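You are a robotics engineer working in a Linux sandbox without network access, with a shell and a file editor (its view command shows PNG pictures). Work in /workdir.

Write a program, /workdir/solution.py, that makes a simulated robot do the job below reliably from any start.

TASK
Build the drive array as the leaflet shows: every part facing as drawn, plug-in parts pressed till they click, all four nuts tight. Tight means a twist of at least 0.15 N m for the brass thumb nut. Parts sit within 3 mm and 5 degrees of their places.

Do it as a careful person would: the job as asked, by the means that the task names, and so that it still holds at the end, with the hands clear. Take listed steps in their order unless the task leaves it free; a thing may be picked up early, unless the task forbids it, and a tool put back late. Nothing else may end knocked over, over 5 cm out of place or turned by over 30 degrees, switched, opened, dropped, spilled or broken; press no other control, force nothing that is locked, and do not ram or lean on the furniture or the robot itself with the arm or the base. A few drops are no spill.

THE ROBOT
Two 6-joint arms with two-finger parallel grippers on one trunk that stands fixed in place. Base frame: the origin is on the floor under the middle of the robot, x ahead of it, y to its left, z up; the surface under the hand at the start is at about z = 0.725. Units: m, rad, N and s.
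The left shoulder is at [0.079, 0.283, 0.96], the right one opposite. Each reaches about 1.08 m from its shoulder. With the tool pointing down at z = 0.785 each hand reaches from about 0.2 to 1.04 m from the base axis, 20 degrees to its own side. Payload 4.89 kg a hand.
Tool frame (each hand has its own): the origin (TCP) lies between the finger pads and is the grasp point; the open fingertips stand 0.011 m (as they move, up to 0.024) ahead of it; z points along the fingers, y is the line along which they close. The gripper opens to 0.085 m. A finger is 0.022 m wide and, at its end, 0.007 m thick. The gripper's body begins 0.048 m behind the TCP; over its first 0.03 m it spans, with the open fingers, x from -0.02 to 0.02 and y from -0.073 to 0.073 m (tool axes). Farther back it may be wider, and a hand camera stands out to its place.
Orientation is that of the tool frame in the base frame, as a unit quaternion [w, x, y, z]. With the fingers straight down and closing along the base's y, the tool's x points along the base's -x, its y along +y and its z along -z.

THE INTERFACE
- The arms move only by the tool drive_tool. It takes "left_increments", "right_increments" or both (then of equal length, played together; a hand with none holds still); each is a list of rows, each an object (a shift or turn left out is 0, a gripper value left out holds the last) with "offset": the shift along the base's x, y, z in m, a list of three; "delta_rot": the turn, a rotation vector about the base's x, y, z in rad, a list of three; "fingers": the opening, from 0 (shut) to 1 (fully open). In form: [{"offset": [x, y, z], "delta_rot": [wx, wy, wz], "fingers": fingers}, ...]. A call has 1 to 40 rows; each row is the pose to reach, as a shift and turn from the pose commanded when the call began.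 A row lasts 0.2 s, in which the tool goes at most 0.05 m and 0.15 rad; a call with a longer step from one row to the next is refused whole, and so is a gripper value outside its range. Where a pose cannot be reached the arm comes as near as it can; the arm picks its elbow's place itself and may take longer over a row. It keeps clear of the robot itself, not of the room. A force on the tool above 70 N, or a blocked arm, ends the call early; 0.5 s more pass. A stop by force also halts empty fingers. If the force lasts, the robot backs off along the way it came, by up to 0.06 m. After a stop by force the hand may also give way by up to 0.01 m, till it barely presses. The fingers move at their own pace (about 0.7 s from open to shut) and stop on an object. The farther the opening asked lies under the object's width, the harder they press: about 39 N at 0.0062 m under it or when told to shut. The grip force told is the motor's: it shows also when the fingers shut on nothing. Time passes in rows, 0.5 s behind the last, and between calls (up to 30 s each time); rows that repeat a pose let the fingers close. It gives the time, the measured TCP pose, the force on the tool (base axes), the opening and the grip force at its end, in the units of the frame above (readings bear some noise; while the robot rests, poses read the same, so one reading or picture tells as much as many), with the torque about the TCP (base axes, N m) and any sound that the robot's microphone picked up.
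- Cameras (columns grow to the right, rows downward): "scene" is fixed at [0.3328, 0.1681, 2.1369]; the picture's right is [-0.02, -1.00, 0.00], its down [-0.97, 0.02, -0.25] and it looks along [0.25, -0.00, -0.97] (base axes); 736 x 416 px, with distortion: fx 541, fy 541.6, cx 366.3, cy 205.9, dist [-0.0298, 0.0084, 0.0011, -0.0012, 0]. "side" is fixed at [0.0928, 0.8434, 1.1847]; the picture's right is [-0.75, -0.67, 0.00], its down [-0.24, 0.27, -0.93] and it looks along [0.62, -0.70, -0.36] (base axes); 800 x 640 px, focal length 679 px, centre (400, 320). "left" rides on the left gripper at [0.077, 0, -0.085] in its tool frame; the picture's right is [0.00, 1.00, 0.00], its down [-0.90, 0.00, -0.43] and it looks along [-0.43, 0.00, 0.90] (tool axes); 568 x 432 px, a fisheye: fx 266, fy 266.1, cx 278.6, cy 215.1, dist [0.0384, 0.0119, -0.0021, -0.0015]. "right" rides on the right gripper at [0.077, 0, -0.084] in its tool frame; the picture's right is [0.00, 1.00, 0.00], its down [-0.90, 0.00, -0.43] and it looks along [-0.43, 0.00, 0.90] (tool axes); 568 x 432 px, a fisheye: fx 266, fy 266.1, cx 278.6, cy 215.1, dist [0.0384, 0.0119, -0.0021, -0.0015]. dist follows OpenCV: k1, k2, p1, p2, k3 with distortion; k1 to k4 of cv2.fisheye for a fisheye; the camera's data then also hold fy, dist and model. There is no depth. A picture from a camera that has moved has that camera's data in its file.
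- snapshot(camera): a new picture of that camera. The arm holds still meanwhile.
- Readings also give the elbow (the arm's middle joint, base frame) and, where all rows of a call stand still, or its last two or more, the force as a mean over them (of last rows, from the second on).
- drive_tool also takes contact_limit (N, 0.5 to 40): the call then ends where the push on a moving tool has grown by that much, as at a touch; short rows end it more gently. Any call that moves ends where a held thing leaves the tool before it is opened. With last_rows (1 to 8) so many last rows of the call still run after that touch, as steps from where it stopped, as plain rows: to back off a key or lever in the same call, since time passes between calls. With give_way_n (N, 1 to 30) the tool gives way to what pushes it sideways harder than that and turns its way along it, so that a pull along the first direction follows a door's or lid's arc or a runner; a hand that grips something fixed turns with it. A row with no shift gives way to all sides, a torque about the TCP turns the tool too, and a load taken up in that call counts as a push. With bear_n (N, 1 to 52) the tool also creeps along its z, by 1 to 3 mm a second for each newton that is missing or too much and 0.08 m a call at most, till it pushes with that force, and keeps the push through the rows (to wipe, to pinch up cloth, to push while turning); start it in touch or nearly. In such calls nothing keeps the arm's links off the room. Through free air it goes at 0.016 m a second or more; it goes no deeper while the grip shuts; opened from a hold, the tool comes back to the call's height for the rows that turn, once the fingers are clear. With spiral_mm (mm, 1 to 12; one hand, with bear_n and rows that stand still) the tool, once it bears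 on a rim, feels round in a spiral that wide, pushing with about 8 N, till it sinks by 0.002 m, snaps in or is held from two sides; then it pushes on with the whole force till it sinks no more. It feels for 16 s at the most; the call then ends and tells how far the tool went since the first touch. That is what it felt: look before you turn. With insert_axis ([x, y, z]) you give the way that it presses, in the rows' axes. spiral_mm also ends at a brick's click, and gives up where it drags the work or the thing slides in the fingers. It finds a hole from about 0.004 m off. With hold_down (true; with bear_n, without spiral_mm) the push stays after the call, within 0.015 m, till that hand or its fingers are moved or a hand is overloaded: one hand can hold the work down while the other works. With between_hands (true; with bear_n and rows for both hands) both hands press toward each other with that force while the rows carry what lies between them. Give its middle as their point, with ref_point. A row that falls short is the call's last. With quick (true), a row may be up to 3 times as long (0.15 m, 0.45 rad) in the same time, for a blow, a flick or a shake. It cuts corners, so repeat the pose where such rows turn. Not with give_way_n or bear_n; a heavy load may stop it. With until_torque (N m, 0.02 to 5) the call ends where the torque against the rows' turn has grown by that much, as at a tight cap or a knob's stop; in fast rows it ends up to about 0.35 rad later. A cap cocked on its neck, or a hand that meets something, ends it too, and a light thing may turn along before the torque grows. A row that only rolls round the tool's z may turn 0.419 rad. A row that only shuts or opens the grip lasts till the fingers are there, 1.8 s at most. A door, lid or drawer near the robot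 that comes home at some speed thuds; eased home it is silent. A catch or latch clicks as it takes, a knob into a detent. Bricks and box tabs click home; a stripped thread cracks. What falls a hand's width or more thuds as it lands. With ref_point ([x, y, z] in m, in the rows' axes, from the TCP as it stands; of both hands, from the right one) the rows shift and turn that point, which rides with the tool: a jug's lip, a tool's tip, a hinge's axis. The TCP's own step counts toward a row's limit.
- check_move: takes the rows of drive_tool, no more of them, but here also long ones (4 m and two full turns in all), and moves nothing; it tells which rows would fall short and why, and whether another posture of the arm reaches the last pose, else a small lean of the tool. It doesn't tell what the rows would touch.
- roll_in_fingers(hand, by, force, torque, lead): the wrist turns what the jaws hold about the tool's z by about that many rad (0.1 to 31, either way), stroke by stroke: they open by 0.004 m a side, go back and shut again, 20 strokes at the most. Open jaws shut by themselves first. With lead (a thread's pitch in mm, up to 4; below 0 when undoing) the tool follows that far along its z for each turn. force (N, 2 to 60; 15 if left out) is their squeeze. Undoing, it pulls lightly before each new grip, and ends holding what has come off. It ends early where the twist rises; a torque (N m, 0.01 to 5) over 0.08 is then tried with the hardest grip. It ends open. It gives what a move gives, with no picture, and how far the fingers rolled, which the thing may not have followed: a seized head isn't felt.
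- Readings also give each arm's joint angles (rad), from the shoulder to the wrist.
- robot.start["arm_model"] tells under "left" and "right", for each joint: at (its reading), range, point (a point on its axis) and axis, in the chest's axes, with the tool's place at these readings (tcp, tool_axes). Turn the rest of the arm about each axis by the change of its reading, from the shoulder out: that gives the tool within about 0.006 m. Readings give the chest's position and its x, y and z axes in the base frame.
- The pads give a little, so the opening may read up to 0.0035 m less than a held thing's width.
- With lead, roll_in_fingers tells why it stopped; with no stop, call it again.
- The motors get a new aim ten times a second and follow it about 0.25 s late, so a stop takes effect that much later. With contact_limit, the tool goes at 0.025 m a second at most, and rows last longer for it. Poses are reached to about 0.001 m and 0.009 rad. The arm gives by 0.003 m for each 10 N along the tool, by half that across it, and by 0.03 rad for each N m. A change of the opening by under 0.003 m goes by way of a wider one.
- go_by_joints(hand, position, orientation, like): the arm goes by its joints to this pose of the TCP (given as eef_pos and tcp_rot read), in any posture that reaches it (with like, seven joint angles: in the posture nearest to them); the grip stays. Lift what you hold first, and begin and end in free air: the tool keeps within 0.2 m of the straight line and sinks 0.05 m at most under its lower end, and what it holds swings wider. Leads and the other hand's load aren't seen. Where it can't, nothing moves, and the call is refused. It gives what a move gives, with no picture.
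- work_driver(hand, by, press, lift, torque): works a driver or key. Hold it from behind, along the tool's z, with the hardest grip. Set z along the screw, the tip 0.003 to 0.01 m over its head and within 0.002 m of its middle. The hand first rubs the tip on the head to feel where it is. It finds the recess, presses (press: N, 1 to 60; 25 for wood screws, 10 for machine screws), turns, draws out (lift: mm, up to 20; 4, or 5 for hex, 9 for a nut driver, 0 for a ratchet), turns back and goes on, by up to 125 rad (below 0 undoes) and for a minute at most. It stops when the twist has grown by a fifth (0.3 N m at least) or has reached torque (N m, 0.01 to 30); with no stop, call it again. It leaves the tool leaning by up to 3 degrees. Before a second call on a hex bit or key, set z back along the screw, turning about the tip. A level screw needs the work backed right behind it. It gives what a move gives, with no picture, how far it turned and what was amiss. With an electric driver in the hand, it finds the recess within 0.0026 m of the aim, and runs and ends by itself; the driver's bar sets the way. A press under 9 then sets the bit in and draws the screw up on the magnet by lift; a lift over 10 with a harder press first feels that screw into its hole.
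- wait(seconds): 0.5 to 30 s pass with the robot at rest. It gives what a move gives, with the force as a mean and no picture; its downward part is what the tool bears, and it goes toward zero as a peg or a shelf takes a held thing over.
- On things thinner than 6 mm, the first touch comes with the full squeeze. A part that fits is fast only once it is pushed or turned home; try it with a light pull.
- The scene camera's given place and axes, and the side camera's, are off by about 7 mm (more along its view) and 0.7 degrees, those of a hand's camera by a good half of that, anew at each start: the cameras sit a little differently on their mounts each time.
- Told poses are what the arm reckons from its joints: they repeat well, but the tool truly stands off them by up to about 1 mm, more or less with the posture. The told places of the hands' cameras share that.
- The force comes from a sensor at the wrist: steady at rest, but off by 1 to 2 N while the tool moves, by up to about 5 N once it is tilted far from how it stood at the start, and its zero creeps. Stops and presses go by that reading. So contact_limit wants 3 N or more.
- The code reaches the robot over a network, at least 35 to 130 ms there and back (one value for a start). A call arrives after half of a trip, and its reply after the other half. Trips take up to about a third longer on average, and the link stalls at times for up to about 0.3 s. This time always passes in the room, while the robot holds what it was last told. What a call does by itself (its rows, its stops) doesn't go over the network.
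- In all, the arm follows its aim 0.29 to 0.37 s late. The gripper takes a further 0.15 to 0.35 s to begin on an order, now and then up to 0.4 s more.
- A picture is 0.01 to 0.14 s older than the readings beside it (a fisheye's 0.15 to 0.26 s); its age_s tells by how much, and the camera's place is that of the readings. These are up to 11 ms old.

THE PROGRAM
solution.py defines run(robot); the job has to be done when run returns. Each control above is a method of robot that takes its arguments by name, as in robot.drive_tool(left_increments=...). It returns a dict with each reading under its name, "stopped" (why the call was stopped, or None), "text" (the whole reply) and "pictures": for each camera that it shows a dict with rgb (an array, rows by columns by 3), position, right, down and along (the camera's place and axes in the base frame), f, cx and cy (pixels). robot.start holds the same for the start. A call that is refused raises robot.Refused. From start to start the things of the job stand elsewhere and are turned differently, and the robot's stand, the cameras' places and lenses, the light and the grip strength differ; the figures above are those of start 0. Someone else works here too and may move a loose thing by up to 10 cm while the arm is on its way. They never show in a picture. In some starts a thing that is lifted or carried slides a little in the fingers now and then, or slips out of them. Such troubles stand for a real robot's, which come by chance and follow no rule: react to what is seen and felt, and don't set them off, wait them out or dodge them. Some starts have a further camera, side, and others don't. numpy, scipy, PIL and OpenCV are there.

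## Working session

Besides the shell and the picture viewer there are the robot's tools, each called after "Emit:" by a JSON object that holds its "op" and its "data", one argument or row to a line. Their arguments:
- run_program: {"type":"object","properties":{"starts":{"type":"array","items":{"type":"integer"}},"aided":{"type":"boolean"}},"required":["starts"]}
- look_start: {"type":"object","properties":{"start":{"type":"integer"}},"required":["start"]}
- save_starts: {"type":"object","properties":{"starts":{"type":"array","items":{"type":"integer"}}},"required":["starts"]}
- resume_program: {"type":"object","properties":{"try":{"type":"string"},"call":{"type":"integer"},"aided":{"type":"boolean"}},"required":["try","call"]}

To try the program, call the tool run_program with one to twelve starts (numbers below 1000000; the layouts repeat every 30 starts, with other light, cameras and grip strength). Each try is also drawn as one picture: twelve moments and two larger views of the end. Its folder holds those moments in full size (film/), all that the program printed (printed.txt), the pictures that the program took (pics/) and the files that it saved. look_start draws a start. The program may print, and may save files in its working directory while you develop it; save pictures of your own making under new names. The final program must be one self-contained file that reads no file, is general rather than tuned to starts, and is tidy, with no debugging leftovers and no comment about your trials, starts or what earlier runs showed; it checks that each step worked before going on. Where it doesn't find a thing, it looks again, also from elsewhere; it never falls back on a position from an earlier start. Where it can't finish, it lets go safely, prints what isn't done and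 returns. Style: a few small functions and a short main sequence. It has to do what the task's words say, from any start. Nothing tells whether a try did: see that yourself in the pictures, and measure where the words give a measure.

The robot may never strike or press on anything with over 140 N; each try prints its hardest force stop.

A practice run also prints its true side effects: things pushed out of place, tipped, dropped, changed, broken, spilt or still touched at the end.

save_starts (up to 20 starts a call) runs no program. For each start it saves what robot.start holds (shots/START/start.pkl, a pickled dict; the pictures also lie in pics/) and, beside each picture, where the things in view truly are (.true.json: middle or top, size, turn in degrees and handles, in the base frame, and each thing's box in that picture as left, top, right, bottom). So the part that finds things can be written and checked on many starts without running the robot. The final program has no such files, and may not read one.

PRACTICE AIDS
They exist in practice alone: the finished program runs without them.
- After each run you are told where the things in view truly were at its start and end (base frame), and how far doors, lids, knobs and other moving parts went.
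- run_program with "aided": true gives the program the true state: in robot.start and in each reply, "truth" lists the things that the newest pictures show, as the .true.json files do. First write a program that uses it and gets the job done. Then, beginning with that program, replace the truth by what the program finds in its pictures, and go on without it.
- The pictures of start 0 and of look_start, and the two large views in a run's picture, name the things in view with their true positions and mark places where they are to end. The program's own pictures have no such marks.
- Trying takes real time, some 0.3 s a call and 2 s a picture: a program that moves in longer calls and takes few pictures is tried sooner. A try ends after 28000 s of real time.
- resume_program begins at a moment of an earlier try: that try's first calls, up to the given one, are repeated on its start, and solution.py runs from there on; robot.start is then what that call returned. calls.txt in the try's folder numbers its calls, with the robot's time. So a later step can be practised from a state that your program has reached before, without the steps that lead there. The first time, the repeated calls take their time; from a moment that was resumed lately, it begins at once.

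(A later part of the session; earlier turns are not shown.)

```bash
cd /workdir && cat src/f_plan.py
```

```text
# ---------------------------------------------------------------- planning

# The leaflet's steps in their order: each part, and where its underside ends up in the kit (mm).
SEATS = [('battery', 66.1, 64.1, 24), ('memory module', 64, -5.2, 25.5), ('memory module', 64, -26.2, 25.5),
         ('heat sink', 66.1, 28, 26.3), ('boot stick', 64, -69.6, 24), ('controller card', 64, -47.3, 26),
         ('fan', -65, 50, 24), ('fan', 3, 50, 24), ('dust filter', -38.2, -66.1, 24),
         *[('drive', x, -12, 28) for x in (-82, -54, -26, 2)], ('top plate', 0, 0, 136),
         *[('nut', x, y, 139) for x, y in POSTS]]

# How far above its seat a part first meets the kit (mm), and the parts that click home.
MOUTHS = {'battery': 9, 'memory module': 17, 'heat sink': 6, 'boot stick': 12, 'controller card': 25,
          'fan': 28, 'dust filter': 28, 'drive': 39, 'top plate': 13, 'nut': 10}
CLICKING = ('battery', 'memory module', 'heat sink', 'boot stick', 'controller card', 'drive')

# How a thing may be gripped: the turn of the fingers (degrees from closing along its y), the
# width there, the height of the fingertips, the places along it, and how far aside (mm).
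GRIPS = {
    'battery': [(0, 18, 11, (0, -8, 8), 0)],
    'memory module': [(0, 4, 21, (0, -10, 10), 0), (90, 68, 20, (0,), 0)],
    'heat sink': [(90, 40, 12, (0, -6, 6), 0), (0, 40, 12, (0, -6, 6), 0)],
    'boot stick': [(0, 8, 27, (0,), 0), (90, 17, 27, (0,), 0)],
    'controller card': [(0, 1.6, 42, (20,), 0)],
    'fan': [(0, 15, 44, (0, -10, 10), 0), (90, 60, 42, (0,), 0), (20, 24, 44, (0,), 0), (-20, 24, 44, (0,), 0)],
    'dust filter': [(0, 6, 41, (0, -18, 18, -30, 30), 0)],
    'drive': [(90, 9.5, 78, (0,), 0)],
    'top plate': [(0, 14, 14, (0,), 0)],
    'nut': [(turn, 22, 4, (0,), 0) for turn in range(0, 180, 30)],
    'base': [(0, 9, 52, (-12, -40), -46.3)],
    'tray': [(90, 27, 12, (22,), 0), (0, 21, 12, (71, -71), 22), (0, 11, 11, (42,), -20)],
}
TILTS = (0, 0.2, -0.2, 0.4, -0.4, 0.6, -0.6, 0.8, -0.8, 1.0, -1.0)

# The slant that counts for a grip which leaves in doubt how the part is turned, and for one that may spin it.
ASKEW, ROUGH = 1.1, 3.0

MEETING = np.array([0.6, 0, 1.0])  # where one hand passes a part to the other

# How far what is too heavy to lift may be slid over the table, and the parts that may be set aside for it.
SLIDES = {'base': 0.16, 'tray': 0.045}
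SMALL = ('battery', 'heat sink', 'nut', 'fan')

Grip = dataclasses.make_dataclass('Grip', 'pose width slant cost'.split())
Plan = collections.namedtuple('Plan', 'thing slot arm grip opening goal release cost')


@functools.cache
def grips_from(*ways):
    """The tool's poses in an upright thing's frame, the plainest first; it tilts about the line of closing."""
    grips = []
    for turn, width, height, places, aside in ways:
        for along, tilt, flip in itertools.product(places, TILTS, (0, np.pi)):
            tips = pointing_down(np.array([along, aside, max(height, 3 + 11 * abs(np.sin(tilt)))]) * MM, flip)
            pose = tips @ pose_of(turn=tilt * Y) @ pose_of(-fingertip(width * MM) * Z)
            slant = abs(tilt) + (ASKEW if turn % 30 else 0)
            cost = slant + abs(along - places[0]) / 80 + (width / 74) ** 2
            grips.append(Grip(pose_of(turn=np.radians(turn) * Z) @ pose, width * MM, slant, cost))
    return sorted(grips, key=lambda grip: grip.cost)


@functools.cache
def loose_grips(kind, up):
    """Grips for a fallen part, by the way up in its frame: across its axes, or roughly, across any level line."""
    part, grips = Thing(kind, pose_of(turn=swing_between(unit(np.array(up)), Z))), []
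    edges = part.pose[:3, :3].T * part.model.size[:, None]
    lines = [(axis, ASKEW, (0, 0.28, -0.28, 0.42, -0.42)) for axis in unit(edges) if abs(axis[2]) < 0.85]
    lines += [(np.cos(yaw) * X + np.sin(yaw) * Y, ROUGH, (0,)) for yaw in np.arange(8) * np.pi / 8]
    for (line, doubt, shares), flip in itertools.product(lines, (1, -1)):
        width, span = round(abs(edges @ line).sum(), 4), edges[length(np.cross(edges, line), axis=1).argmax()]
        down, steepest = unit(line * line[2] - Z), np.eye(4)
        steepest[:3, :3] = np.column_stack([flip * np.cross(line, down), flip * line, down])
        for share, tilt in itertools.product(shares, TILTS) if width < 0.074 else ():
            pad = shifted(steepest, part.middle + share * span) @ pose_of(turn=tilt * Y)
            sunk = cast(carry(pad, -0.2 * Z), pad[None, :3, 2], [part])[0][0] - 0.2
            pose = pad @ pose_of((0.005 * np.sign(tilt), 0, min(0.006, sunk + 0.018) - fingertip(width)))
            under = lowest([part]) + 1.3 * MM - lowest([Thing('hand', pose, shape=gripper(width))])
            pose, slant = shifted(pose, max(under, 0) * Z), doubt + np.arccos(-pose[2, 2])
            if gap(Thing('hand', pose, shape=gripper(width + 0.007)), [part]) > 0:
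                grips.append(Grip(inverse(part.pose) @ pose, width, slant, slant + abs(share) + (width / 0.074) ** 2))
    return sorted(grips, key=lambda grip: grip.cost)


def grips_of(part):
    loose = loose_grips(part.kind, tuple(part.pose[2, :3].round(2))) if part.fallen or not upright(part) else []
    return grips_from(*GRIPS.get(part.kind, ())) + loose


def twins(thing):
    """The poses in which a part lies just as it does."""
    count = SYMMETRY.get(thing.kind, 1)
    return [thing.pose @ pose_of(turn=2 * np.pi * k / count * Z) for k in range(count)]


def upright(thing):
    return thing.pose[2, 2] > np.cos(0.07)


def on_edge(thing):
    """Whether a flat part stands on an edge or a corner, with its faces upright."""
    return abs(thing.pose[2, thing.model.size.argmin()]) < 0.07


def apart_from(things, thing, slot):
    """The things, without a thing or without the part in one of its slots."""
    rest = [Thing(thing.kind, thing.pose, tuple(one for one in thing.load if one != slot))] if slot else []
    return [other for other in things if other is not thing] + rest


def keeps_off(pieces, obstacles, margin):
    return all(gap(piece, obstacles, margin) >= margin for piece in pieces)


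def room_for(arm, part, grip, obstacles, rise=0.025):
    """How wide the fingers can open around a grip, and what its tightness costs; None if it won't do.

    The hand has to be able to rise straight up from there, by so much.
    """
    pose = part.pose @ grip.pose
    if not (pose[2, 2] < -0.5 and arm.reaches(pose) and arm.reaches(shifted(pose, rise * Z))):
        return None
    if lowest(arm.body(pose, grip.width)[:4]) < TABLE + MM / 2:
        return None
    drawn_in = (part.at(arm.above(pose, up) @ inverse(grip.pose)) for up in np.arange(0.03, 0.16, 0.02)
                if arm.slack(shifted(pose, up * Z)) < 0.004)
    if part.kind in SLIDES:
        obstacles = [*obstacles, part]
    elif not keeps_off(drawn_in, obstacles, 0.004):
        return None
    way, room = [arm.above(pose, up) for up in (0, 0.02, 0.045, 0.08)], None
    for spare, margin, cost in ((0.007, 0.001, 0.3), (0.011, 0.0025, 0.15), (0.018, 0.005, 0)):
        opening = min(grip.width + spare, WIDE_OPEN)
        if not keeps_off((piece for one in way for piece in arm.body(one, opening)[3::-1]), obstacles, margin):
            break
        room = opening, cost
    return room


def plan_move(arms, things, thing, slot, goals, steepest=np.inf, rise=0.025):
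    """The best way to bring a part to one of the goals in one grip, or None. The first arm is preferred."""
    part, obstacles, best = thing.part(slot), apart_from(things, thing, slot), None
    for grip, (rank, arm) in itertools.product(grips_of(part), enumerate(arms)):
        cost = grip.cost + 0.25 * rank
        if grip.slant > steepest or best and cost >= best.cost:
            continue
        reached = [goal for goal in goals if (pose := goal @ grip.pose)[2, 2] < -0.5
                   and abs(pose[2, 1]) < 0.2 and arm.reaches(pose)]
        start = reached and room_for(arm, part, grip, obstacles)
        for goal in reached if start else ():
            total = cost + start[1] + 0.02 * abs(arm.roll(goal @ grip.pose))
            if (not best or total < best.cost) and (end := room_for(arm, part.at(goal), grip, obstacles, rise)):
                if not best or total + end[1] < best.cost:
                    best = Plan(thing, slot, arm, grip, start[0], goal, end[0], total + end[1])
    return best


def plan_fitting(arms, things, thing, slot, seated):
    """A way from a standing part's place straight into its seat. Nuts are turned, so their grip is upright."""
    if upright(thing) or on_edge(thing) and thing.pose[2, 2] > np.cos(0.35):
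        steepest, rise = 0 if seated.kind == 'nut' else 1, max(MOUTHS[seated.kind] + 3, 25) * MM
        return plan_move(arms, things, thing, slot, twins(seated), steepest, rise)


def plan_passing(arms, things, thing, goals):
    """How one hand can hold up a lying part for the other to bring it to a goal: a plan for each, or None."""
    others, best, least = apart_from(things, thing, None), None, np.inf
    for giver, taker in itertools.permutations(arms, 2):
        takings = [Plan(thing, None, taker, grip, None, goal, room[0], grip.cost + room[1])
                   for grip in grips_from(*GRIPS[thing.kind]) for goal in goals
                   if grip.slant < 0.5 and (room := room_for(taker, thing.at(goal), grip, others))]
        heading = np.arctan2(*(MEETING - giver.root)[1::-1])
        for grip in grips_of(thing):
            shown = placed(thing, MEETING, pose_of(turn=(heading - np.arctan2(*grip.pose[1::-1, 2])) * Z))
            pose, hopeful = shown.pose @ grip.pose, [one for one in takings if grip.cost + one.cost < least]
            if hopeful and grip.slant < ROUGH and pose[2, 2] < 0.1 and giver.reaches(pose):
                start, hand = room_for(giver, thing, grip, others), giver.body(pose, grip.width + 0.011)
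                for taking in hopeful if start else ():
                    room = room_for(taker, shown, taking.grip, hand)
                    if room and (cost := grip.cost + start[1] + taking.cost + 2 * room[1]) < least:
                        giving = Plan(thing, None, giver, grip, start[0], shown.pose, grip.width + 0.011, cost)
                        best, least = (giving, taking._replace(opening=room[0])), cost
    return best


def plan_press(arms, things, seated):
    """An arm, and its pose with the shut fingertips on a seated part; their seam lies across the part."""
    wide, _, high = seated.model.size / MM
    for grip in grips_from(*[(90, 0, high, (0,), aside) for aside in (0, -wide / 7, wide / 7)]):
        for arm in arms:
            if room_for(arm, seated, grip, things):
                return arm, seated.pose @ grip.pose
    raise Trouble(f'there is no room to press the {seated.kind}')


def able_arms(arms, things, thing, slot=None, steepest=np.inf):
    """The arms that can grip a part at all."""
    part, others = thing.part(slot), apart_from(things, thing, slot)
    grips = [grip for grip in grips_of(part) if grip.slant <= steepest]
    return [arm for arm in arms if any(room_for(arm, part, grip, others) for grip in grips)]


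def stands_at(thing, spot, rests):
    return [stood(thing, spot, pose_of(turn=k * np.pi / 4 * Z) @ rest) for rest in rests for k in range(8)]


def plan_aside(arms, things, thing, spots, rests=RESTS[:1], onward=None, steepest=ROUGH - 0.01):
    """A way to put a loose part on a free spot; if asked, so that there is a good plan onward from there."""
    others = apart_from(things, thing, None)
    able = able_arms(arms, things, thing, None, steepest)
    slacks = np.array([[arm.slack(pointing_down(spot, 0)) for spot in spots] for arm in arms])
    merits = ([gap(stood(thing, spot, rests[0]), others, 0.06) - 0.03 * length(spot - thing.middle) for spot in spots]
              + 0.3 * np.minimum(slacks.min(0), 0.1) - (slacks.max(0) < 0.01))
    for _ in range(8 if able and len(spots) else 0):
        spot = spots[merits.argmax()]
        merits[length(spots - spot, axis=1) < 0.06] = -np.inf
        stands = [one for one in stands_at(thing, spot, rests) if keeps_off([one], others, 0.015)]
        plans = [plan for one in stands if (plan := onward(one))] if onward else []
        for spare in (0.35, np.inf):
            if onward:
                stands = [plan.thing for plan in plans if plan.cost < min(one.cost for one in plans) + spare]
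            if plan := plan_move(able, things, thing, None, [one.pose for one in stands], steepest):
                return plan


def plan_regrip(arms, things, thing, spots, seated):
    """A way to put a loose part down so that it can go to its seat next, or else be stood up next."""
    others = apart_from(things, thing, None)

    def fitting(one):
        return plan_fitting(arms, others, one, None, seated)

    def righting(one):
        goals = [stand.pose for stand in stands_at(one, one.middle, RESTS[:1])]
        return plan_move(arms, others, one, None, goals, ROUGH - 0.01)

    return (plan_aside(arms, things, thing, spots, RESTS[:1], fitting)
            or thing.kind in SMALL and plan_aside(arms, things, thing, spots, RESTS[1:5], righting))


def sweep_of(thing, goal):
    return [thing.at(shifted(thing.pose, share * (goal - thing.pose)[:3, 3])) for share in (0.25, 0.5, 0.75, 1)]


def in_the_way(thing, goal, other):
    """Whether a thing, slid to a goal, would come too near to another."""
    return not keeps_off(sweep_of(thing, goal), [other], min(0.008, gap(thing, [other]) - MM / 2))


def plan_slide(arms, things, thing, slid_so_far, serves, spots):
    """The least sliding after which a thing serves, or None. Small parts may be in its way."""
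    others, limit = apart_from(things, thing, None), SLIDES.get(thing.kind, 0)
    shifts = table_grid((0, 0), limit, 0.01, -TABLE).reshape(-1, 3) @ thing.pose[:3, :3].T
    stocked = [(other, slot) for other in others if other.kind in HOLDS for slot in other.load
               if able_arms(arms, things, other, slot, 0)]
    best, least = None, np.inf
    for shift in sorted(shifts[length(shifts + slid_so_far, axis=1) <= limit], key=length):
        goal = shifted(thing.pose, shift)
        if length(shift) < least and length(spots - goal[:3, 3], axis=1).min() < 0.02:
            blockers = [other for other in others if in_the_way(thing, goal, other)]
            cost = length(shift) + sum(0.02 if one.kind in SMALL else np.inf for one in blockers)
            rest, there = [other for other in others if other not in blockers], thing.at(goal)
            if cost < least and serves(there) and all(able_arms(arms, [there, *rest], *one, 0) for one in stocked):
                if plan := plan_move(arms, rest, thing, None, [goal]):
                    best, least = plan, cost
    return best
```

```bash
cd /workdir && cat src/g_bench.py src/d_arm.py
```

```text
# ---------------------------------------------------------------- the bench

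CARRY_HEIGHT = TABLE + 0.175
LOOSE = ('tray', 'rack', 'top plate', 'heat sink', 'battery', *['fan'] * 2, *['nut'] * 4)

# Where the hand stands to look, in a thing's axes: x, y, z (m), and its turn (degrees).
AROUND_BASE = [(-.06, -.06, .19, 0), (-.07, 0, .19, 90), (0, .02, .19, 180), (.07, 0, .19, -90),
               (.06, -.06, .19, 0), (.16, -.1, .25, 0), (-.12, -.12, .25, 0)]
ALONG_TABLE = [[(-.36, -.06, .25, 0), (-.12, -.12, .25, 0), (.16, -.1, .25, 0), (.34, -.02, .25, 0)],
               [(.42, .04, .22, -70), (.2, -.12, .22, -70), (-.1, .04, .22, 180), (-.4, -.1, .22, 70)]]
AROUND = [(0, -.1, .19, 0), (.06, 0, .19, 90), (0, .1, .19, 180)]


class Bench:
    """What is known of the things on the table, and the arms; the first is the one at work."""

    def __init__(self, robot):
        self.robot, self.arms = robot, [Arm(robot, 'left'), Arm(robot, 'right')]
        self.base = Thing('base', np.eye(4))
        self.things, self.missing = [], [Thing(kind, np.eye(4), HOLDS.get(kind, ())) for kind in LOOSE]
        self.spots = None  # places on the table top
        self.slid = collections.defaultdict(float)
        self.tries = collections.Counter()  # how often a part has been pressed in a seat, or missed in a slot
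        self.random = np.random.default_rng(0)

    @property
    def arm(self):
        return self.arms[0]

    @property
    def tall(self):
        return [thing for thing in self.things if thing.kind in ('leaflet', 'wall')]

    def others(self, thing):
        return apart_from(self.things, thing, None)

    def use(self, arm):
        """Changes to an arm. The other one parks, unless it is holding up a part."""
        if arm is not self.arm:
            if not self.arm.held:
                self.travel(self.arm.home)
            self.arms.reverse()

    def raised(self, pose):
        """The pose, so high that the hand and what it holds pass over everything."""
        height = MEETING[2] + 0.09 if any(arm.held for arm in self.arms[1:]) else CARRY_HEIGHT
        return self.arm.above(pose, max(height - lowest(self.arm.body(pose, self.arm.opening)), 0))

    def clear(self, poses):
        return all(gap(piece, self.tall) > 0.005 for pose in poses for piece in self.arm.body(pose, WIDE_OPEN))

    def go(self, way, opening=None, **options):
        if stopped := self.arm.follow(way, opening, **options):
            raise Trouble(f'the {self.arm.side} arm was stopped: {stopped}')

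    def travel(self, goal, opening=None):
        """Goes up, across and down to a pose, by a way that keeps clear of the leaflet."""
        arm, way = self.arm, [goal]
        if length((goal - arm.pose)[:2, 3]) > 0.015 or length(turn_between(arm.pose, goal)) > 0.15:
            start, end = self.raised(arm.pose), self.raised(goal)
            for back in (0, 0.06, 0.12, 0.2):
                inwards = -back * self.base.pose[:3, 1]
                way = [start, shifted(start, inwards), shifted(end, inwards), end, goal]
                if self.clear(arm.route(start, way[1:4])):
                    break
        self.go(way, opening)

    def look_from(self, thing, places):
        """Pictures from places around a thing, as near to them as the arm can safely come."""
        arm, views = self.arm, []
        around = pose_of((*thing.middle[:2], TABLE), yaw_of(thing.pose) * Z)
        for *place, turn in places:
            pose = self.raised(around @ pointing_down(place, np.radians(90 + turn)))
            pose = pose @ pose_of(turn=(np.clip(arm.roll(pose), -ROLL_LIMIT, ROLL_LIMIT) - arm.roll(pose)) * Z)
            while not self.clear([pose]):
                pose = arm.above(shifted(pose, -0.02 * self.base.pose[:3, 1]))
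            self.travel(pose, None if arm.held else WIDE_OPEN)
            views.append(arm.view())
        return views


# ---------------------------------------------------------------- keeping track of things

def find_base(bench):
    """Parks both arms and finds the base from above, or else with the hands' cameras."""
    bench.use(bench.arms[1])
    bench.travel(bench.arm.home)
    views = [View(bench.robot.snapshot(camera='scene')['pictures']['scene'])]
    for arm in [*bench.arms, None]:
        if found := find_all(bench.base, 1, views, [], (0.7, 0), 0.9):
            bench.base.pose = found[0].pose
            leaflet = find_leaflet(bench.base, views, np.linspace(-0.12, 0.12, 7))
            bench.things = [bench.base, leaflet, Thing('wall', bench.base.pose)]
            return
        if arm:
            bench.use(arm)
            bench.travel(pointing_down((0.6, -0.2 * arm.inward, 1.1), 0))
            views = [arm.view()]
    raise Trouble('the base is not found')


def calibrate_arm(bench):
    """Looks at the base from all sides to learn how the hand's camera sits; gives the pictures."""
    base = bench.base
    for _ in range(3):
        views = bench.look_from(base, AROUND_BASE[:1])
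        seen, sure = find_at(base, base.middle, views, [])
        note('first look at base', seen, sure)  # DBG
        if sure > SURE:
            base.pose = seen.pose
        views += bench.look_from(base, AROUND_BASE[1:])
        try:
            bench.arm.mount, seen = calibrate(views, base, [])
        except Trouble:
            base.pose = next(iter(find_all(base, 1, views, [], base.middle, 0.3)), base).pose
        else:
            base.pose = seen.pose
            base.album += [(view, base.pose) for view in views]
            note('calibrated', seen, txt(bench.arm.mount))  # DBG
            return views
    raise Trouble('the base is not seen well enough')


def lies_as(thing, part):
    """Whether a thing lies much as a part of its kind would in a slot or a seat."""
    return (length(thing.middle - part.middle) < 0.006
            and any(length(turn_between(pose, part.pose)) < 0.12 for pose in twins(thing)))


def vacancies(things, kind):
    """The empty slots for a kind of part, each with its holder."""
    return [(holder, slot) for holder in things for slot in HOLDS.get(holder.kind, ())
            if slot[0] == kind and slot not in holder.load]


def enter(bench, thing, pose):
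    """Notes where a thing is. A part in a slot counts as its holder's load again."""
    thing.pose, bench.missing = pose, [other for other in bench.missing if other is not thing]
    note('found', thing, true_of(thing))  # DBG
    for holder, slot in vacancies(bench.things, thing.kind):
        if lies_as(thing, holder.part(slot)):
            holder.load += (slot,)
            return
    bench.things.append(thing)


def take_stock(bench, views, centre, reach):
    """Looks for the missing things in the pictures."""
    for _, alike in itertools.groupby(list(bench.missing), key=lambda thing: (thing.kind, thing.fallen)):
        alike = list(alike)
        for thing, seen in zip(alike, find_all(alike[0], len(alike), views, bench.things, centre, reach)):
            enter(bench, thing, seen.pose)


def survey(bench):
    """Finds the base, calibrates each arm that reaches it, and finds the other things."""
    find_base(bench)
    base, leaflet, wall = bench.things
    offset = (inverse(base.pose) @ leaflet.pose)[0, 3]
    near = [arm for arm in bench.arms if length(arm.root - base.middle) < 1.12]
    for arm in sorted(near, key=lambda arm: -length(arm.root - base.middle)):
        bench.use(arm)
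        views = calibrate_arm(bench)
    views += bench.look_from(base, ALONG_TABLE[0][::3] + ALONG_TABLE[1])
    bench.arms = [arm for arm in bench.arms if arm in near]
    leaflet.pose, wall.pose = find_leaflet(base, views, [offset]).pose, base.pose
    note('leaflet', txt(inverse(base.pose) @ leaflet.pose))  # DBG
    take_stock(bench, views, base.middle, 0.6)
    spots = carry(base.pose, table_grid((0, -0.2), 0.4, 0.025, -TABLE).reshape(-1, 3))
    bench.spots = spots[bare(spots, 0.04, views, bench.things) > 0.95]
    with contextlib.suppress(Trouble):
        for thing in bench.missing[:1]:
            seek(bench, thing)


def look_afresh(bench, thing, places):
    """Pictures from about these places, never twice from quite the same."""
    return bench.look_from(thing, places + bench.random.uniform(-1, 1, (len(places), 4)) * (0.02, 0.02, 0, 15))


def seek(bench, thing):
    """Looks for a missing thing in the slots and seats near where it last was, around there, and everywhere."""
    views = []
    if thing.pose[:3, 3].any():
        views = look_afresh(bench, thing, AROUND)
        seats = [(bench.base, seat) for seat in SEATS if seat[0] == thing.kind and seat not in bench.base.load]
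        for holder, slot in vacancies(bench.things, thing.kind) + seats:
            guess = holder.part(slot)
            if length((guess.middle - thing.middle)[:2]) < 0.02:
                seen, sure = judged(guess, views, bench.things, on_table(0.002, 0.02))
                note('guess', seen, sure)  # DBG
                if sure > LIKELY.get(thing.kind, SURE) + 0.06 * bench.tries[slot] and lies_as(seen, guess):
                    return enter(bench, thing, guess.pose)
        take_stock(bench, views, thing.middle, 0.18)
    for places in ALONG_TABLE:
        if thing in bench.missing:
            views += look_afresh(bench, bench.base, places)
            take_stock(bench, views, bench.base.middle, 0.6)
    if thing in bench.missing:
        raise DeadEnd(f'the {thing.kind} is not found')


def seek_anew(bench, thing):
    bench.things, bench.missing = bench.others(thing), [thing, *bench.missing]
    bench.travel(bench.raised(bench.arm.pose))
    seek(bench, thing)


def locate(bench, thing, views, leeway):
    """Corrects a thing's pose from pictures; seeks it anew if the last that should does not show it there."""
    freedoms = on_table(leeway, min(leeway / thing.model.radius, 0.3))[:2 if thing.kind == 'nut' else 3]
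    others = bench.others(thing)
    seen = judged(thing, views, others, freedoms, lead=25)[0]
    telling = [view for view in views if len(Edges(view, seen, others).local) > 20]
    sure = refine(seen, telling[-1:], others, freedoms / 4)[1] * np.sqrt(agreement(seen, views, others))
    note('locate', seen, round(sure, 2), 'by', txt(inverse(thing.pose) @ seen.pose))  # DBG
    if sure < 0.22:
        seek_anew(bench, thing)
        raise Trouble(f'the {thing.kind} was not where it had been')
    thing.pose = seen.pose


def look_again(bench, thing):
    """Looks all round a thing, and corrects what is known of it and of the loose things near it."""
    views = look_afresh(bench, thing, AROUND)
    for one in [one for one in bench.things if one.kind in MARKS and one is not bench.base]:
        shown = best_views(one, views, bench.others(one))
        if gap(one, [thing], 0.1) < 0.08 and in_sight(one, shown[0], bench.others(one)) > 0.6:
            locate(bench, one, shown[::-1], 0.012)

# ---------------------------------------------------------------- the arms

UPPER_ARM, FOREARM, WRIST_LINK, WRIST_OFFSET, HAND_LENGTH = 0.425, 0.392, 0.1, 0.134, 0.242
WIDE_OPEN, ROLL_LIMIT = 0.085, 2.9


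def pointing_down(place, yaw):
    """The tool's pose with the fingers straight down; at yaw 0 the camera is on the robot's side."""
    return pose_of(place, yaw * Z) @ pose_of(turn=np.pi * Y)


def rod(start, end, width):
    """A square rod between two points, to keep clear of."""
    solid = box(0, 0, width, width, -width / 2, length(end - start) / MM + width / 2, UNSEEN)
    return Thing('arm', pose_of(start, swing_between(Z, unit(end - start))), shape=Model([solid]))


class Arm:
    """One arm: where it reaches, and how it is driven."""

    def __init__(self, robot, side):
        self.robot, self.side, self.inward = robot, side, -1 if side == 'left' else 1
        self.root = np.add(robot.start['chest position'], robot.start['arm_model'][side]['point'][0])
        self.home = pointing_down((0.33, -0.5 * self.inward, 1.05), 0)
        self.mount, self.heard = None, ''
        self.held = self.grip = None  # the part in the hand, at the pose that it came from, and its grip
        self.dropped = None  # a part that has got away, at the pose where it is likeliest
        self.read(robot.start)

    def read(self, reply):
        w, *xyz = reply[self.side + '_tcp_rot']
        self.pose = pose_of(reply[self.side + '_eef_pos'], Rotation.from_quat([*xyz, w]).as_rotvec())
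        self.opening, self.squeeze = reply[self.side + '_opening'], reply[self.side + '_grasp_force']
        self.force = np.array(reply[self.side + '_wrist_force'])  # DBG

    def call(self, control, **arguments):
        try:
            reply = getattr(self.robot, control)(**arguments)
        except self.robot.Refused as refusal:
            raise Trouble(f'the {self.side} arm refused: {refusal}') from refusal
        self.read(reply)
        self.heard += reply['text']
        if self.held and ('left the tool' in reply['text'] or self.opening < self.grip.width / 3):
            fell_back = length((self.part.middle - self.held.middle)[:2]) < 0.015
            self.drop(self.held if fell_back else self.part, 'slipped out of the fingers')
        return reply

    def drop(self, part, how):
        """Notes that a part is not where it was meant to be, and ends the step."""
        self.held, self.dropped = None, Thing(part.kind, part.pose, fallen=True)
        raise Trouble(f'the {part.kind} {how}')

    def wrist(self, pose):
        """The wrist's middle, the axis of the joint there, and the elbow's axis."""
        middle = pose[:3, 3] - HAND_LENGTH * pose[:3, 2]
        x, y, _ = middle - self.root
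        pan = np.arctan2(y, x) - self.inward * np.arcsin(min(WRIST_OFFSET / np.hypot(x, y), 1))
        across = np.array([-np.sin(pan), np.cos(pan), 0])
        return middle, unit(np.cross(pose[:3, 2], across)), across

    def slack(self, pose):
        """How much farther the arm could stretch at this pose."""
        middle, axis, across = self.wrist(pose)
        end = middle - WRIST_LINK * axis - self.inward * WRIST_OFFSET * across
        return UPPER_ARM + FOREARM - length(end - self.root)

    def roll(self, pose):
        """The angle of the last joint, about the tool's z."""
        axis = self.wrist(pose)[1]
        return np.arctan2(axis @ pose[:3, 1], -axis @ pose[:3, 0])

    def reaches(self, pose, slack=0.006):
        return slack <= self.slack(pose) < 0.55 and abs(self.roll(pose)) < ROLL_LIMIT

    def above(self, pose, height=0.0):
        """The pose, raised, and drawn towards the shoulder as far as it then has to be."""
        pose = shifted(pose, height * Z)
        while (missing := 0.004 - self.slack(pose)) > 0:
            inwards = unit((self.root - self.wrist(pose)[0]) * (1, 1, 0))
            pose = shifted(pose, (missing + MM) * inwards)
        return pose

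    def body(self, pose, opening):
        """The wrist's links, the camera, the hand and what it holds, at this pose."""
        middle, axis, across = self.wrist(pose)
        knee = middle - WRIST_LINK * axis
        return [rod(middle, knee, 84), rod(knee, knee - self.inward * WRIST_OFFSET * across, 84),
                Thing('camera', pose, shape=CAMERA_BOX),
                Thing('hand', pose, shape=gripper(round(opening, 3))),
                *([self.held.at(pose @ inverse(self.grip.pose))] if self.held else [])]

    @property
    def part(self):
        """The held part, where it is now."""
        return self.held.at(self.pose @ inverse(self.grip.pose))

    def line(self, start, end, step=0.04):
        """Poses along a straight line; the wrist rolls the way round that its limits allow."""
        swing = swing_between(start[:3, 2], end[:3, 2])
        twist = turn_between(turned(start, swing), end) @ end[:3, 2]
        twist += 2 * np.pi * round((self.roll(end) - self.roll(start) - twist) / (2 * np.pi))
        shift = end[:3, 3] - start[:3, 3]
        count = int(max(length(shift) / step, (length(swing) + abs(twist)) / 0.13)) + 1
        return [shifted(turned(start, t * swing), t * shift) @ pose_of(turn=t * twist * Z)
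                for t in np.arange(1, count + 1) / count]

    def drive(self, poses, opening=None, **options):
        """Follows the poses; gives why it was stopped, if it was."""
        for first in range(0, len(poses), 22):
            rows = [{'offset': (pose - self.pose)[:3, 3].tolist(),
                     'delta_rot': turn_between(self.pose, pose).tolist()}
                    for pose in poses[first:first + 22]]
            if opening is not None:
                rows[0]['fingers'] = min(opening / WIDE_OPEN, 1)
            reply = self.call('drive_tool', **{self.side + '_increments': rows}, **options)
            if reply['stopped']:
                return reply['stopped']

    def route(self, start, way, step=0.04):
        """Poses within reach along straight lines through the given ones."""
        return [self.above(pose) for here, there in zip([start, *way], way)
                if not np.allclose(here, there, atol=1e-5) for pose in self.line(here, there, step)]

    def follow(self, way, opening=None, step=0.04, **options):
        """Goes through the given poses. A short last row makes the arm land exactly."""
        *poses, goal = [self.pose, *self.route(self.pose, way, step)]
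        back = (poses[-1] - goal)[:3, 3] if poses else np.zeros(3)
        landing = [shifted(goal, 3 * MM * unit(back))] if length(back) > 6 * MM else []
        return self.drive([*poses[1:], *landing, goal], opening, **options)

    def open_to(self, opening):
        self.drive([self.pose], opening)

    def view(self):
        picture = self.robot.snapshot(camera=self.side)['pictures'][self.side]
        return View(picture, self.mount, self.body(self.pose, self.opening)[3:])
```

```bash
cd /workdir && cat src/a_head.py src/b_models.py; cat rv.py pl.py
```

```text
"""Builds the drive array as its leaflet shows.

Every thing is a small model of coloured solids. The models are fitted to the edges in the
pictures to find the things, and the same models keep the hands clear of them. The kit's own
axes: x to the right, y to the back, z up, with the origin in the middle of the underside.
"""
import collections
import contextlib
import dataclasses
import functools
import itertools

import cv2
import numpy as np
from scipy.optimize import least_squares
from scipy.spatial.transform import Rotation

MM = 0.001
TABLE = 0.725
X, Y, Z = np.eye(3)


class Trouble(Exception):
    """A step did not work."""


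class DeadEnd(Trouble):
    """A step did not work, though all was looked at again."""


# ---------------------------------------------------------------- poses

def pose_of(place=(0, 0, 0), turn=(0, 0, 0)):
    pose = np.eye(4)
    pose[:3, :3] = Rotation.from_rotvec(turn).as_matrix()
    pose[:3, 3] = place
    return pose


def shifted(pose, shift):
    return pose_of(shift) @ pose


def turned(pose, turn):
    """The pose turned about its own origin, by a rotation vector in the room's axes."""
    return pose_of(pose[:3, 3], turn) @ turn_of(pose)


def carry(pose, points):
    return np.asarray(points) @ pose[:3, :3].T + pose[:3, 3]


def turn_of(pose):
    return shifted(pose, -pose[:3, 3])


def turn_between(start, end):
    return Rotation.from_matrix(end[:3, :3] @ start[:3, :3].T).as_rotvec()


def swing_between(start, end):
    """The shortest turn from one direction to another, which may be its very opposite."""
    normal = np.cross(start, end + 1e-7 * (X + 2 * Y))
    return unit(normal) * np.arctan2(length(normal), start @ end)


def yaw_of(pose):
    return np.arctan2(pose[1, 0], pose[0, 0])


def unit(vectors):
    return vectors / (np.linalg.norm(vectors, axis=-1, keepdims=True) + 1e-12)


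inverse = np.linalg.inv
length = np.linalg.norm


# ---------------------------------------------------------------- models (sizes in mm)

# Colours as shares of the table's white. UNSEEN solids hide things and are kept clear of,
# but their looks are not relied on.
WHITE, UNSEEN = (1, 1, 1), (np.nan,) * 3
BLACK, DARK, STEEL, BRIGHT = (.12, .12, .12), (.22, .22, .22), (.55, .56, .58), (.8, .8, .82)
GREEN, CREAM, SLATE, BLUE = (.1, .32, .18), (.72, .68, .55), (.3, .37, .47), (.1, .27, .65)
YELLOW, BRASS, COPPER, ORANGE = (.95, .75, .1), (.7, .5, .12), (.55, .25, .12), (.75, .35, .12)
PURPLE, RED, CONTACTS, SHADED = (.45, .17, .65), (.55, .12, .12), (.45, .38, .2), (.165, .2, .26)


def box(x, y, wide, deep, low, high, colour, round_about=-1):
    """A solid: a box, or a cylinder about the given axis."""
    return x - wide / 2, y - deep / 2, low, x + wide / 2, y + deep / 2, high, *colour, round_about


def frame(x, y, wide, deep, low, high, colour, wall=2.5):
    """Four walls, by their outer size."""
    return ([box(x + s * (wide - wall) / 2, y, wall, deep, low, high, colour) for s in (-1, 1)]
            + [box(x, y + s * (deep - wall) / 2, wide, wall, low, high, colour) for s in (-1, 1)])


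def guides(x, y, wide, deep, low, high, colour, lips=8):
    """Two channels that hold an upright part by its ends, by their outer size."""
    return [solid for s in (-1, 1) for solid in (
        box(x + s * (wide - 2.5) / 2, y, 2.5, deep, low, high, colour),
        box(x + s * (wide - lips) / 2, y - deep / 2 + 1, lips, 2, low, high, colour),
        box(x + s * (wide - lips) / 2, y + deep / 2 - 1, lips, 2, low, high, colour))]


def drive_cage(x, y, low, high, colour):
    """Two ribbed walls with four slots between them."""
    ribs = [(-28, 12.5), (0, 12.5), (28, 12.5), (-50.5, 2), (50.5, 2)]
    return [solid for s in (-1, 1) for solid in (
        box(x, y + s * 37.8, 103, 2, low, high, colour),
        *[box(x + at, y + s * 33.5, wide, 7, low, high, colour) for at, wide in ribs])]


class Model:
    """A set of solids."""

    def __init__(self, solids):
        rows = np.array(solids, float)
        self.low, self.high = rows[:, :3] * MM, rows[:, 3:6] * MM
        self.colour, self.round = rows[:, 6:9], rows[:, 9].astype(int)
        self.middles, self.halves = (self.low + self.high) / 2, (self.high - self.low) / 2
        self.middle = (self.low.min(0) + self.high.max(0)) / 2
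        self.size = self.high.max(0) - self.low.min(0)
        self.radius = length(self.size) / 2

    def outline(self):
        """Points along the edges, and the tangents there."""
        seen = np.flatnonzero(np.isfinite(self.colour[:, 0]))
        return np.hsplit(np.vstack([self.edges(i, MM + self.radius / 70) for i in seen]), 2)

    def edges(self, i, spacing):
        middle, half, rows = self.middles[i], self.halves[i], []
        for axis in range(3):
            a, b, c = np.roll(np.diag(half), -axis, axis=0)
            if self.round[i] < 0:
                count = int(2 * half[axis] / spacing)
                rows += [[*(middle + a * (2 * k + 1 - count) / count + b * s + c * t), *unit(a)]
                         for k in range(count) for s in (-1, 1) for t in (-1, 1)]
            elif self.round[i] == axis:
                for t in np.linspace(0, 2 * np.pi, max(12, int(7 * length(b) / spacing)), False):
                    rows += [[*(middle + a * s + b * np.cos(t) + c * np.sin(t)),
                              *unit(c * np.cos(t) - b * np.sin(t))] for s in (-1, 1)]
        return np.reshape(rows, (-1, 6))


POSTS = [(-106, 71), (106, -71), (106, 71), (-106, -71)]
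SOLIDS = {
    'base': [
        box(0, 0, 200, 130, 0, 3, UNSEEN), box(0, 0, 231, 161, 3, 21.5, DARK),
        box(0, 0, 229.5, 159.5, 21, 22.6, GREEN),
        box(66.2, 28, 30, 30, 22, 26, BRIGHT),
        *frame(66.1, 28, 44.6, 44.6, 22, 31.5, BLACK, 2), *frame(66.1, 64.1, 55.3, 23.7, 22, 32.5, BLACK),
        *[solid for y in (-5.2, -26.2) for solid in (
            box(64, y, 72, 8.5, 22, 32.5, CREAM), *guides(64, y, 74.5, 10, 22, 42.5, CREAM, 6))],
        box(64, -47.2, 48, 6.4, 22, 32.5, BLACK), *guides(64, -47.3, 76, 7.7, 22, 50.5, BLACK, 6),
        *frame(64, -69.6, 17.4, 10, 22, 35.5, BRIGHT, 2),
        *guides(-65, 50, 67, 21.6, 22, 51.5, BLACK), *guides(3, 50, 67, 21.6, 22, 51.5, BLACK),
        *guides(-38.2, -66.1, 119, 13, 22, 51.5, BLACK), *drive_cage(-40.2, -12, 22, 67, STEEL),
        *[box(x, -12, 9.8, 48.6, 22, 26.5, BLACK) for x in (-82, -54, -26, 2)],
        *[box(x, y, 11, 11, 22, 136, UNSEEN, 2) for x, y in POSTS],
        *[box(x, y, 6, 6, 136, 149, UNSEEN, 2) for x, y in POSTS]],
    'tray': [
        box(0, 0, 168, 150, 0, 8, SLATE), *guides(0, 60, 119, 12, 8, 20, SHADED),
        *[solid for x in (-41, 41) for solid in guides(x, 22, 67, 21, 8, 20, SHADED, 6)],
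        *[solid for x in (-41, 41) for solid in guides(x, -56, 75, 10, 8, 20, SHADED)],
        *guides(-38, -20, 76, 8, 8, 20, SHADED), *frame(42, -20, 18, 11, 8, 18, SHADED)],
    'rack': [box(0, 0, 124, 86, 0, 8, SLATE), box(0, 0, 84, 60, 7, 8.2, BLACK), *drive_cage(0, 0, 8, 24, SLATE)],
    'battery': [box(0, 0, 50, 18, 0, 20, YELLOW), box(17.5, 0, 5, 18.4, 3, 20.2, BLACK)],
    'memory module': [box(0, 0, 68, 4, 5, 30, BLUE), box(0, 0, 68, 1.6, 0, 5, CONTACTS),
                      box(0, -2, 35, 0.2, 10, 24, BRIGHT)],
    'heat sink': [box(0, 0, 40, 40, 0, 24, COPPER)],
    'boot stick': [box(0, 0, 17, 8, 12, 41, PURPLE), box(0, 0, 12, 4.5, 0, 12, BRIGHT),
                   box(0, -4, 8, 0.2, 18, 36, BRIGHT)],
    'controller card': [box(0, 0, 70, 1.6, 0, 54, RED), box(-12, -4, 30, 7, 15, 47, UNSEEN),
                        box(0, 0, 42, 1.7, 0, 4, CONTACTS), box(20, -1, 12, 1, 31, 43, BLACK)],
    'fan': [box(0, 0, 60, 15, 0, 60, BLACK), box(0, -7.5, 20, 0.4, 20, 40, ORANGE, 1)],
    'dust filter': [box(0, 0, 112, 6, 0, 56, WHITE), box(0, 0, 104, 6.2, 4, 52, DARK)],
    'drive': [box(0, 0, 9.5, 70, 0, 100, (.9, .9, .92)), box(4.5, 0, 0.6, 70, 0, 100, (.2, .26, .24)),
              box(-4.5, 0, 0.6, 70, 0, 82, (.62, .62, .62)), box(-4.5, 0, 0.6, 70, 82, 100, (.2, .38, .6))],
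    'top plate': [
        box(0, 0, 230, 160, 0, 3, STEEL), box(0, 0, 93, 13, 20, 28, BLACK),
        *[box(x, 0, 12, 13, 3, 20, BLACK) for x in (-40, 40)],
        *[box(x, y, 4, 36, 2, 3.1, BLACK) for x in range(-81, 82, 9) for y in (-42, 42)],
        *[box(x, y, 8, 8, 0, 3.1, UNSEEN, 2) for x, y in POSTS]],
    'nut': [box(0, 0, 22, 22, 6, 14, BRASS, 2), box(0, 0, 15, 15, 0, 6, BRASS, 2),
            box(0, 0, 6, 6, -0.1, 14.1, BLACK, 2)],
    'leaflet': [
        box(0, 0, 420, 300, -30, 0, WHITE), box(121, -105, 96, 66, 0, 0.1, STEEL),
        *[box(x, -30, 4, 258, 0, 0.1, DARK) for x in (-202, 40, 202)],
        *[box(x, 13, 4, 172, 0, 0.1, DARK) for x in (-121, -40, 121)],
        *[box(0, y, 404, 4, 0, 0.1, DARK) for y in (-142, -56, 30, 117)]],
    'wall': [box(0, 350, 4000, 60, 0, 2000, WHITE)],
}

# How many turns about the upright leave a part as it was.
SYMMETRY = {'heat sink': 2, 'top plate': 2, 'nut': 8}

# The turns that lay a part on each of its sides; the first leaves it upright.
RESTS = np.array([pose_of(turn=np.pi / 2 * turn) for turn in (0 * X, X, -X, Y, -Y, 2 * X)])
NUT_RESTS = np.array([pose_of(turn=lean * X) for lean in (0, 1.04, np.pi / 2, np.pi)])

# What the tray and the rack hold, and where (mm).
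HOLDS = {
    'tray': (('memory module', -41, -56, 8), ('memory module', 41, -56, 8),
             ('controller card', -38, -20, 8), ('boot stick', 42, -20, 8), ('dust filter', 0, 60, 8)),
    'rack': tuple(('drive', x, 0, 8) for x in (-42, -14, 14, 42)),
}


@functools.cache
def model_of(kind, load=()):
    """A thing's model, together with the parts that it carries."""
    return Model(SOLIDS[kind] + [np.add(solid, [*place, *place, 0, 0, 0, 0])
                                 for part, *place in load for solid in SOLIDS[part]])


def fingertip(opening):
    """How far the fingertips stand ahead of the TCP (m) at this opening (m)."""
    return np.sqrt(0.0575 ** 2 - (opening / 2 - 0.0057) ** 2) - 0.033


@functools.cache
def gripper(opening):
    """The hand's solids in the tool frame."""
    pad, tip, swing = opening / 2 / MM, fingertip(opening) / MM, opening / 0.085
    solids = [box(0, 0, 40, 76, -100, -48, UNSEEN), box(-43, 0, 26, 30, -118, -80, UNSEEN),
              box(55, 0, 46, 10, -125, -102, UNSEEN), box(0, 0, 76, 44, -290, -98, UNSEEN),
              box(0, 0, 44, 76, -290, -98, UNSEEN), box(0, 0, 62, 62, -290, -98, UNSEEN)]
    outer = np.linspace((pad + 25, tip - 50), (55.5 + 7 * swing, -65 - 22 * swing), 7)
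    inner = np.linspace((pad + 8, tip - 44), (13, -76), 7)
    for s in (-1, 1):
        solids += [box(0, s * (pad + 3.6), 22, 7.2, tip - 10, tip, UNSEEN),
                   box(0, s * (pad + 6), 22, 12, tip - 38, tip - 10, UNSEEN),
                   box(0, s * (pad + 14), 30, 20, tip - 52, tip - 38, UNSEEN),
                   *[box(0, s * y, 39, 14, z - 7, z + 7, UNSEEN) for y, z in inner[:5]],
                   box(0, s * 45, 30, 20, -92, -60, UNSEEN),
                   *[box(0, s * y, 30, 15, z - 7, z + 7, UNSEEN) for y, z in outer]]
    return Model(solids)


CAMERA_BOX = Model([box(82, 0, 38, 28, -115, -81, UNSEEN)])


class Thing:
    """A thing at a pose. Its load lists the parts that it carries, as (kind, x, y, z).

    A fallen part may lie any way, and on top of other things.
    """

    def __init__(self, kind, pose, load=(), shape=None, fallen=False):
        self.kind, self.pose, self.load, self.shape, self.fallen = kind, pose, load, shape, fallen
        self.album = []  # views of it without a load, each with the pose that it then had

    @property
    def model(self):
        return self.shape or model_of(self.kind, self.load)

    @property
    def middle(self):
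        return carry(self.pose, self.model.middle)

    @property
    def rest(self):
        """Which of the RESTS the thing is nearest to."""
        return int(np.argmax(RESTS[:, 2, :3] @ self.pose[2, :3]))

    def at(self, pose):
        return Thing(self.kind, pose, self.load, self.shape, self.fallen)

    def part(self, slot):
        """The part in a slot of this thing, or, with no slot, the thing itself."""
        return Thing(slot[0], self.pose @ pose_of(np.array(slot[1:]) * MM)) if slot else self


def cast(origin, rays, things):
    """How far each ray goes, and the colour that it meets."""
    depth, colour = np.full(len(rays), np.inf), np.ones((len(rays), 3))
    for thing in things:
        model, towards = thing.model, thing.middle - origin
        near = np.flatnonzero(length(np.cross(rays, towards), axis=1) < model.radius)
        if not near.size:
            continue
        start = carry(inverse(thing.pose), origin)
        way = (rays[near] @ thing.pose[:3, :3]).T[:, :, None] + 1e-12
        a, b = (model.low - start).T[:, None] / way, (model.high - start).T[:, None] / way
        enter, leave = np.minimum(a, b).max(0), np.maximum(a, b).min(0)
        for i in np.flatnonzero(model.round >= 0):
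            across = np.arange(3) != model.round[i]
            off, flat = (start - model.middles[i])[across], way[across, :, 0]
            square = (flat ** 2).sum(0)
            closest = -off @ flat / square
            chord = closest ** 2 - (off @ off - model.halves[i][across][0] ** 2) / square
            chord = np.sign(chord) * np.sqrt(abs(chord))
            enter[:, i] = np.maximum(enter[:, i], closest - chord)
            leave[:, i] = np.minimum(leave[:, i], closest + chord)
        enter[(enter > leave) | (enter < 0)] = np.inf
        first, reach = enter.argmin(1), enter.min(1)
        nearer = reach < depth[near]
        depth[near[nearer]], colour[near[nearer]] = reach[nearer], model.colour[first[nearer]]
    return depth, colour


def gap(thing, others, enough=0.02):
    """The least gap between a thing and the others (below 0 where they overlap)."""
    least, mine, middles = enough, thing.pose[:3, :3].T, carry(thing.pose, thing.model.middles)
    for other in others:
        theirs, model = other.pose[:3, :3].T, other.model
        apart = abs(carry(inverse(other.pose), middles) - model.middle) - model.size / 2
        near = (apart - thing.model.halves @ abs(mine @ theirs.T)).max(1) < least
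        if near.any():
            crossed = np.cross(mine[:, None], theirs).reshape(9, 3)
            axes = np.vstack([mine, theirs, unit(crossed[length(crossed, axis=1) > 0.01])]).T
            apart = (middles[near] @ axes)[:, None] - carry(other.pose, model.middles) @ axes
            spans = (thing.model.halves[near] @ abs(mine @ axes))[:, None] + model.halves @ abs(theirs @ axes)
            least = min(least, (abs(apart) - spans).max(2).min())
    return least


def lowest(things):
    return min((carry(thing.pose, thing.model.middles)[:, 2]
                - thing.model.halves @ abs(thing.pose[2, :3])).min() for thing in things)
from dv import *
import glob,sys,core
def loadrun(d):
    d=glob.glob(f'runs/*{d}')[-1] if not d.startswith('runs') else d
    L=pickle.load(open(d+'/log.pkl','rb')); F=sorted(f for f in glob.glob(d+'/pics/*.png') if not f.split('/')[-1].startswith('000'))
    assert len(F)>=len(L),(len(F),len(L))
    for (n,p),f in zip(L.items(),F): p['file']=f
    return L
def V(L,n,mount=None):
    p=L[n]; p=dict(p,rgb=cv2.imread(p['file'])[...,::-1])
    if p['camera']=='scene': return View(p)
    if mount is None: mount=p['mount']
    if mount is None: mount=next((q['mount'] for q in L.values() if q['camera']==p['camera'] and q['mount'] is not None),None)
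    hands=[Thing('hand',p['tool'],shape=gripper(round(p['opening'],3)))]
    if p['held']: hands.append(Thing(p['held'][0],p['tool']@inverse(p['held'][1])))
    return View(p,mount,hands)
def TH(L,n): return [Thing(*t) for t in L[n]['things']]
def full(v,things=(),s=1): return overlay(v,things,s=s,box=(0,0,*v.image.shape[1::-1]))
def album(L,T):
    """attach the calibration views to the base in T"""
    ns=list(L); out=[]
    for i,n in enumerate(ns):
        if L[n]['camera']!='scene' and L[n]['mount'] is None:
            nxt=next(m for m in ns[i:] if L[m]['camera']!=L[n]['camera'] or L[m]['mount'] is not None)
            try: out.append((V(L,n),next(t[1] for t in L[nxt]['things'] if t[0]=='base')))
            except Exception: pass
    out=[o for o in out if not np.allclose(o[0].pose,o[0].told)]
    next(t for t in T if t.kind=='base').album=out; return T
def render(v,T,box=None):
    h,w=v.image.shape[:2]; px=np.stack(np.meshgrid(np.arange(w),np.arange(h)),-1).reshape(-1,2).astype(float); out=[]
    for k in range(0,len(px),20000): out.append(v.meets(v.rays(px[k:k+20000]),T)[1])
    return np.vstack(out).reshape(h,w,3)
import core,sys,time,pickle
from core import *
from tr import truth
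B={0:(.814,.148),1:(.828,.104),2:(.817,.026),3:(.826,.161),4:(.714,-.507),5:(.932,.088),6:(.875,.082),7:(.833,.154),8:(.817,.192),9:(.821,.047),10:(.831,.106),11:(.825,.202),12:(.815,.156),13:(.809,.102),14:(.815,.142),15:(.806,.243),16:(.882,.046),17:(.806,.154),18:(.815,.147),19:(.883,.053),20:(.818,.21),21:(.822,.147),22:(.803,.045),23:(.812,.195),24:(.811,.254),25:(.829,.15),26:(.808,.149),27:(.816,.161),28:(.916,.104),29:(.828,.029)}
def P(x,y,yaw,z=TABLE): return pose_of((x,y,z),(0,0,np.radians(yaw)))
class R: pass
def world(s):
    r=R(); r.start=pickle.load(open(f'shots/{s}/start.pkl','rb')); b=core._Bench(r); base=b.base
    x,y=B[s]
    if s!=4: x=round((x-.815)/.05)*.05+.815; y=round(y/.05)*.05
    base.pose=P(x,y,-135 if s==4 else -90); b.things=[base,Thing('wall',base.pose),Thing('leaflet',base.pose@pose_of((0,.126,0),1.016*X)@pose_of(.15*Y))]; parts=[]
    for t in truth(s):
        kind=NAMES.get(t['name'],t['name'])
        if kind not in SOLIDS: continue
        p=P(*t['centre'][:2],t['yaw'],t['foot_top_z'][0])
        if kind=='fan' and t['tilt']>3:
            p=pose_of(t['centre'],np.radians(t['yaw'])*Z)@pose_of(turn=np.radians(t['tilt'])*(X*(-1) if t['tilt']>30 else Y))@pose_of(-.03*Z)
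        if not any(q.kind==kind and length(q.pose[:3,3]-p[:3,3])<.005 for q in parts): parts.append(Thing(kind,p))
    for kind in HOLDS:
        if kind=='tray':
            q=next(p for p in parts if p.kind in('dust filter','boot stick')); sl=next(x for x in HOLDS[kind] if x[0]==q.kind); p=q.pose@pose_of(-np.array(sl[1:])*MM)
        else:
            d=[p for p in parts if p.kind=='drive']; p=d[0].pose.copy(); p[:3,3]=np.mean([q.pose[:3,3] for q in d],0)-.008*Z
        b.things.append(Thing(kind,p,HOLDS[kind]))
    b.things+=[p for p in parts if p.kind in LOOSE]; b.missing=[]
    b.arms=[a for a in b.arms if length(a.root-base.middle)<1.12]
    g=table_grid((0,-.2),.4,.025,-TABLE).reshape(-1,3); b.spots=carry(base.pose,g[g[:,1]>-.2])
    return b
out=[]
def take(b,plan):
    b.arms.sort(key=lambda a:a is not plan.arm)
    if plan.slot: plan.thing.load=tuple(s for s in plan.thing.load if s!=plan.slot)
    else: b.things.remove(plan.thing)
def aside(b,plan):
    b.arms.sort(key=lambda a:a is not plan.arm); plan.thing.pose=plan.goal; out.append(f'[{plan.thing.kind[:3]}{plan.arm.side[0].upper()}{plan.cost:.1f}]')
core.put_aside=aside; core.note=lambda *a:None
def drag(bench,plan):
    thing=plan.thing; bench.arms.sort(key=lambda a:a is not plan.arm)
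    sh=(plan.goal-thing.pose)[:3,3]; bench.slid[thing]+=sh; out.append(f'<{thing.kind}{np.rint(sh@thing.pose[:3,:2]*1000)}{plan.arm.side[0].upper()}{plan.cost:.1f}>'); thing.pose=plan.goal
core.drag=drag
def nolook(*a): raise Trouble('x')
core._Bench.look_from=nolook
if __name__=='__main__':
  for s in map(int,sys.argv[1:]):
    b=world(s); out.clear(); t0=time.time()
    make_room(b)
    for seat in SEATS:
        if not sources(b.things,seat[0]): out.append('-')
        else:
            try: q=plan_seat(b,seat); take(b,q); out.append(f'{seat[0][:2]}{q.arm.side[0].upper()}{q.cost:.1f}')
            except Trouble: out.append(f'**{seat[0][:6]}**')
            if seat[0]!='nut':
                try: a,p=plan_press(b.arms,b.things,b.base.part(seat)); t=np.arccos(-p[2,2]); out[-1]+=f'/p{a.side[0]}{t:.1f}' if t>.01 or a is not b.arm else ''
                except Trouble: out[-1]+='/**p'
        b.base.load+=(seat,)
    print(s,f'{time.time()-t0:.0f}s',' '.join(out),flush=True)
```

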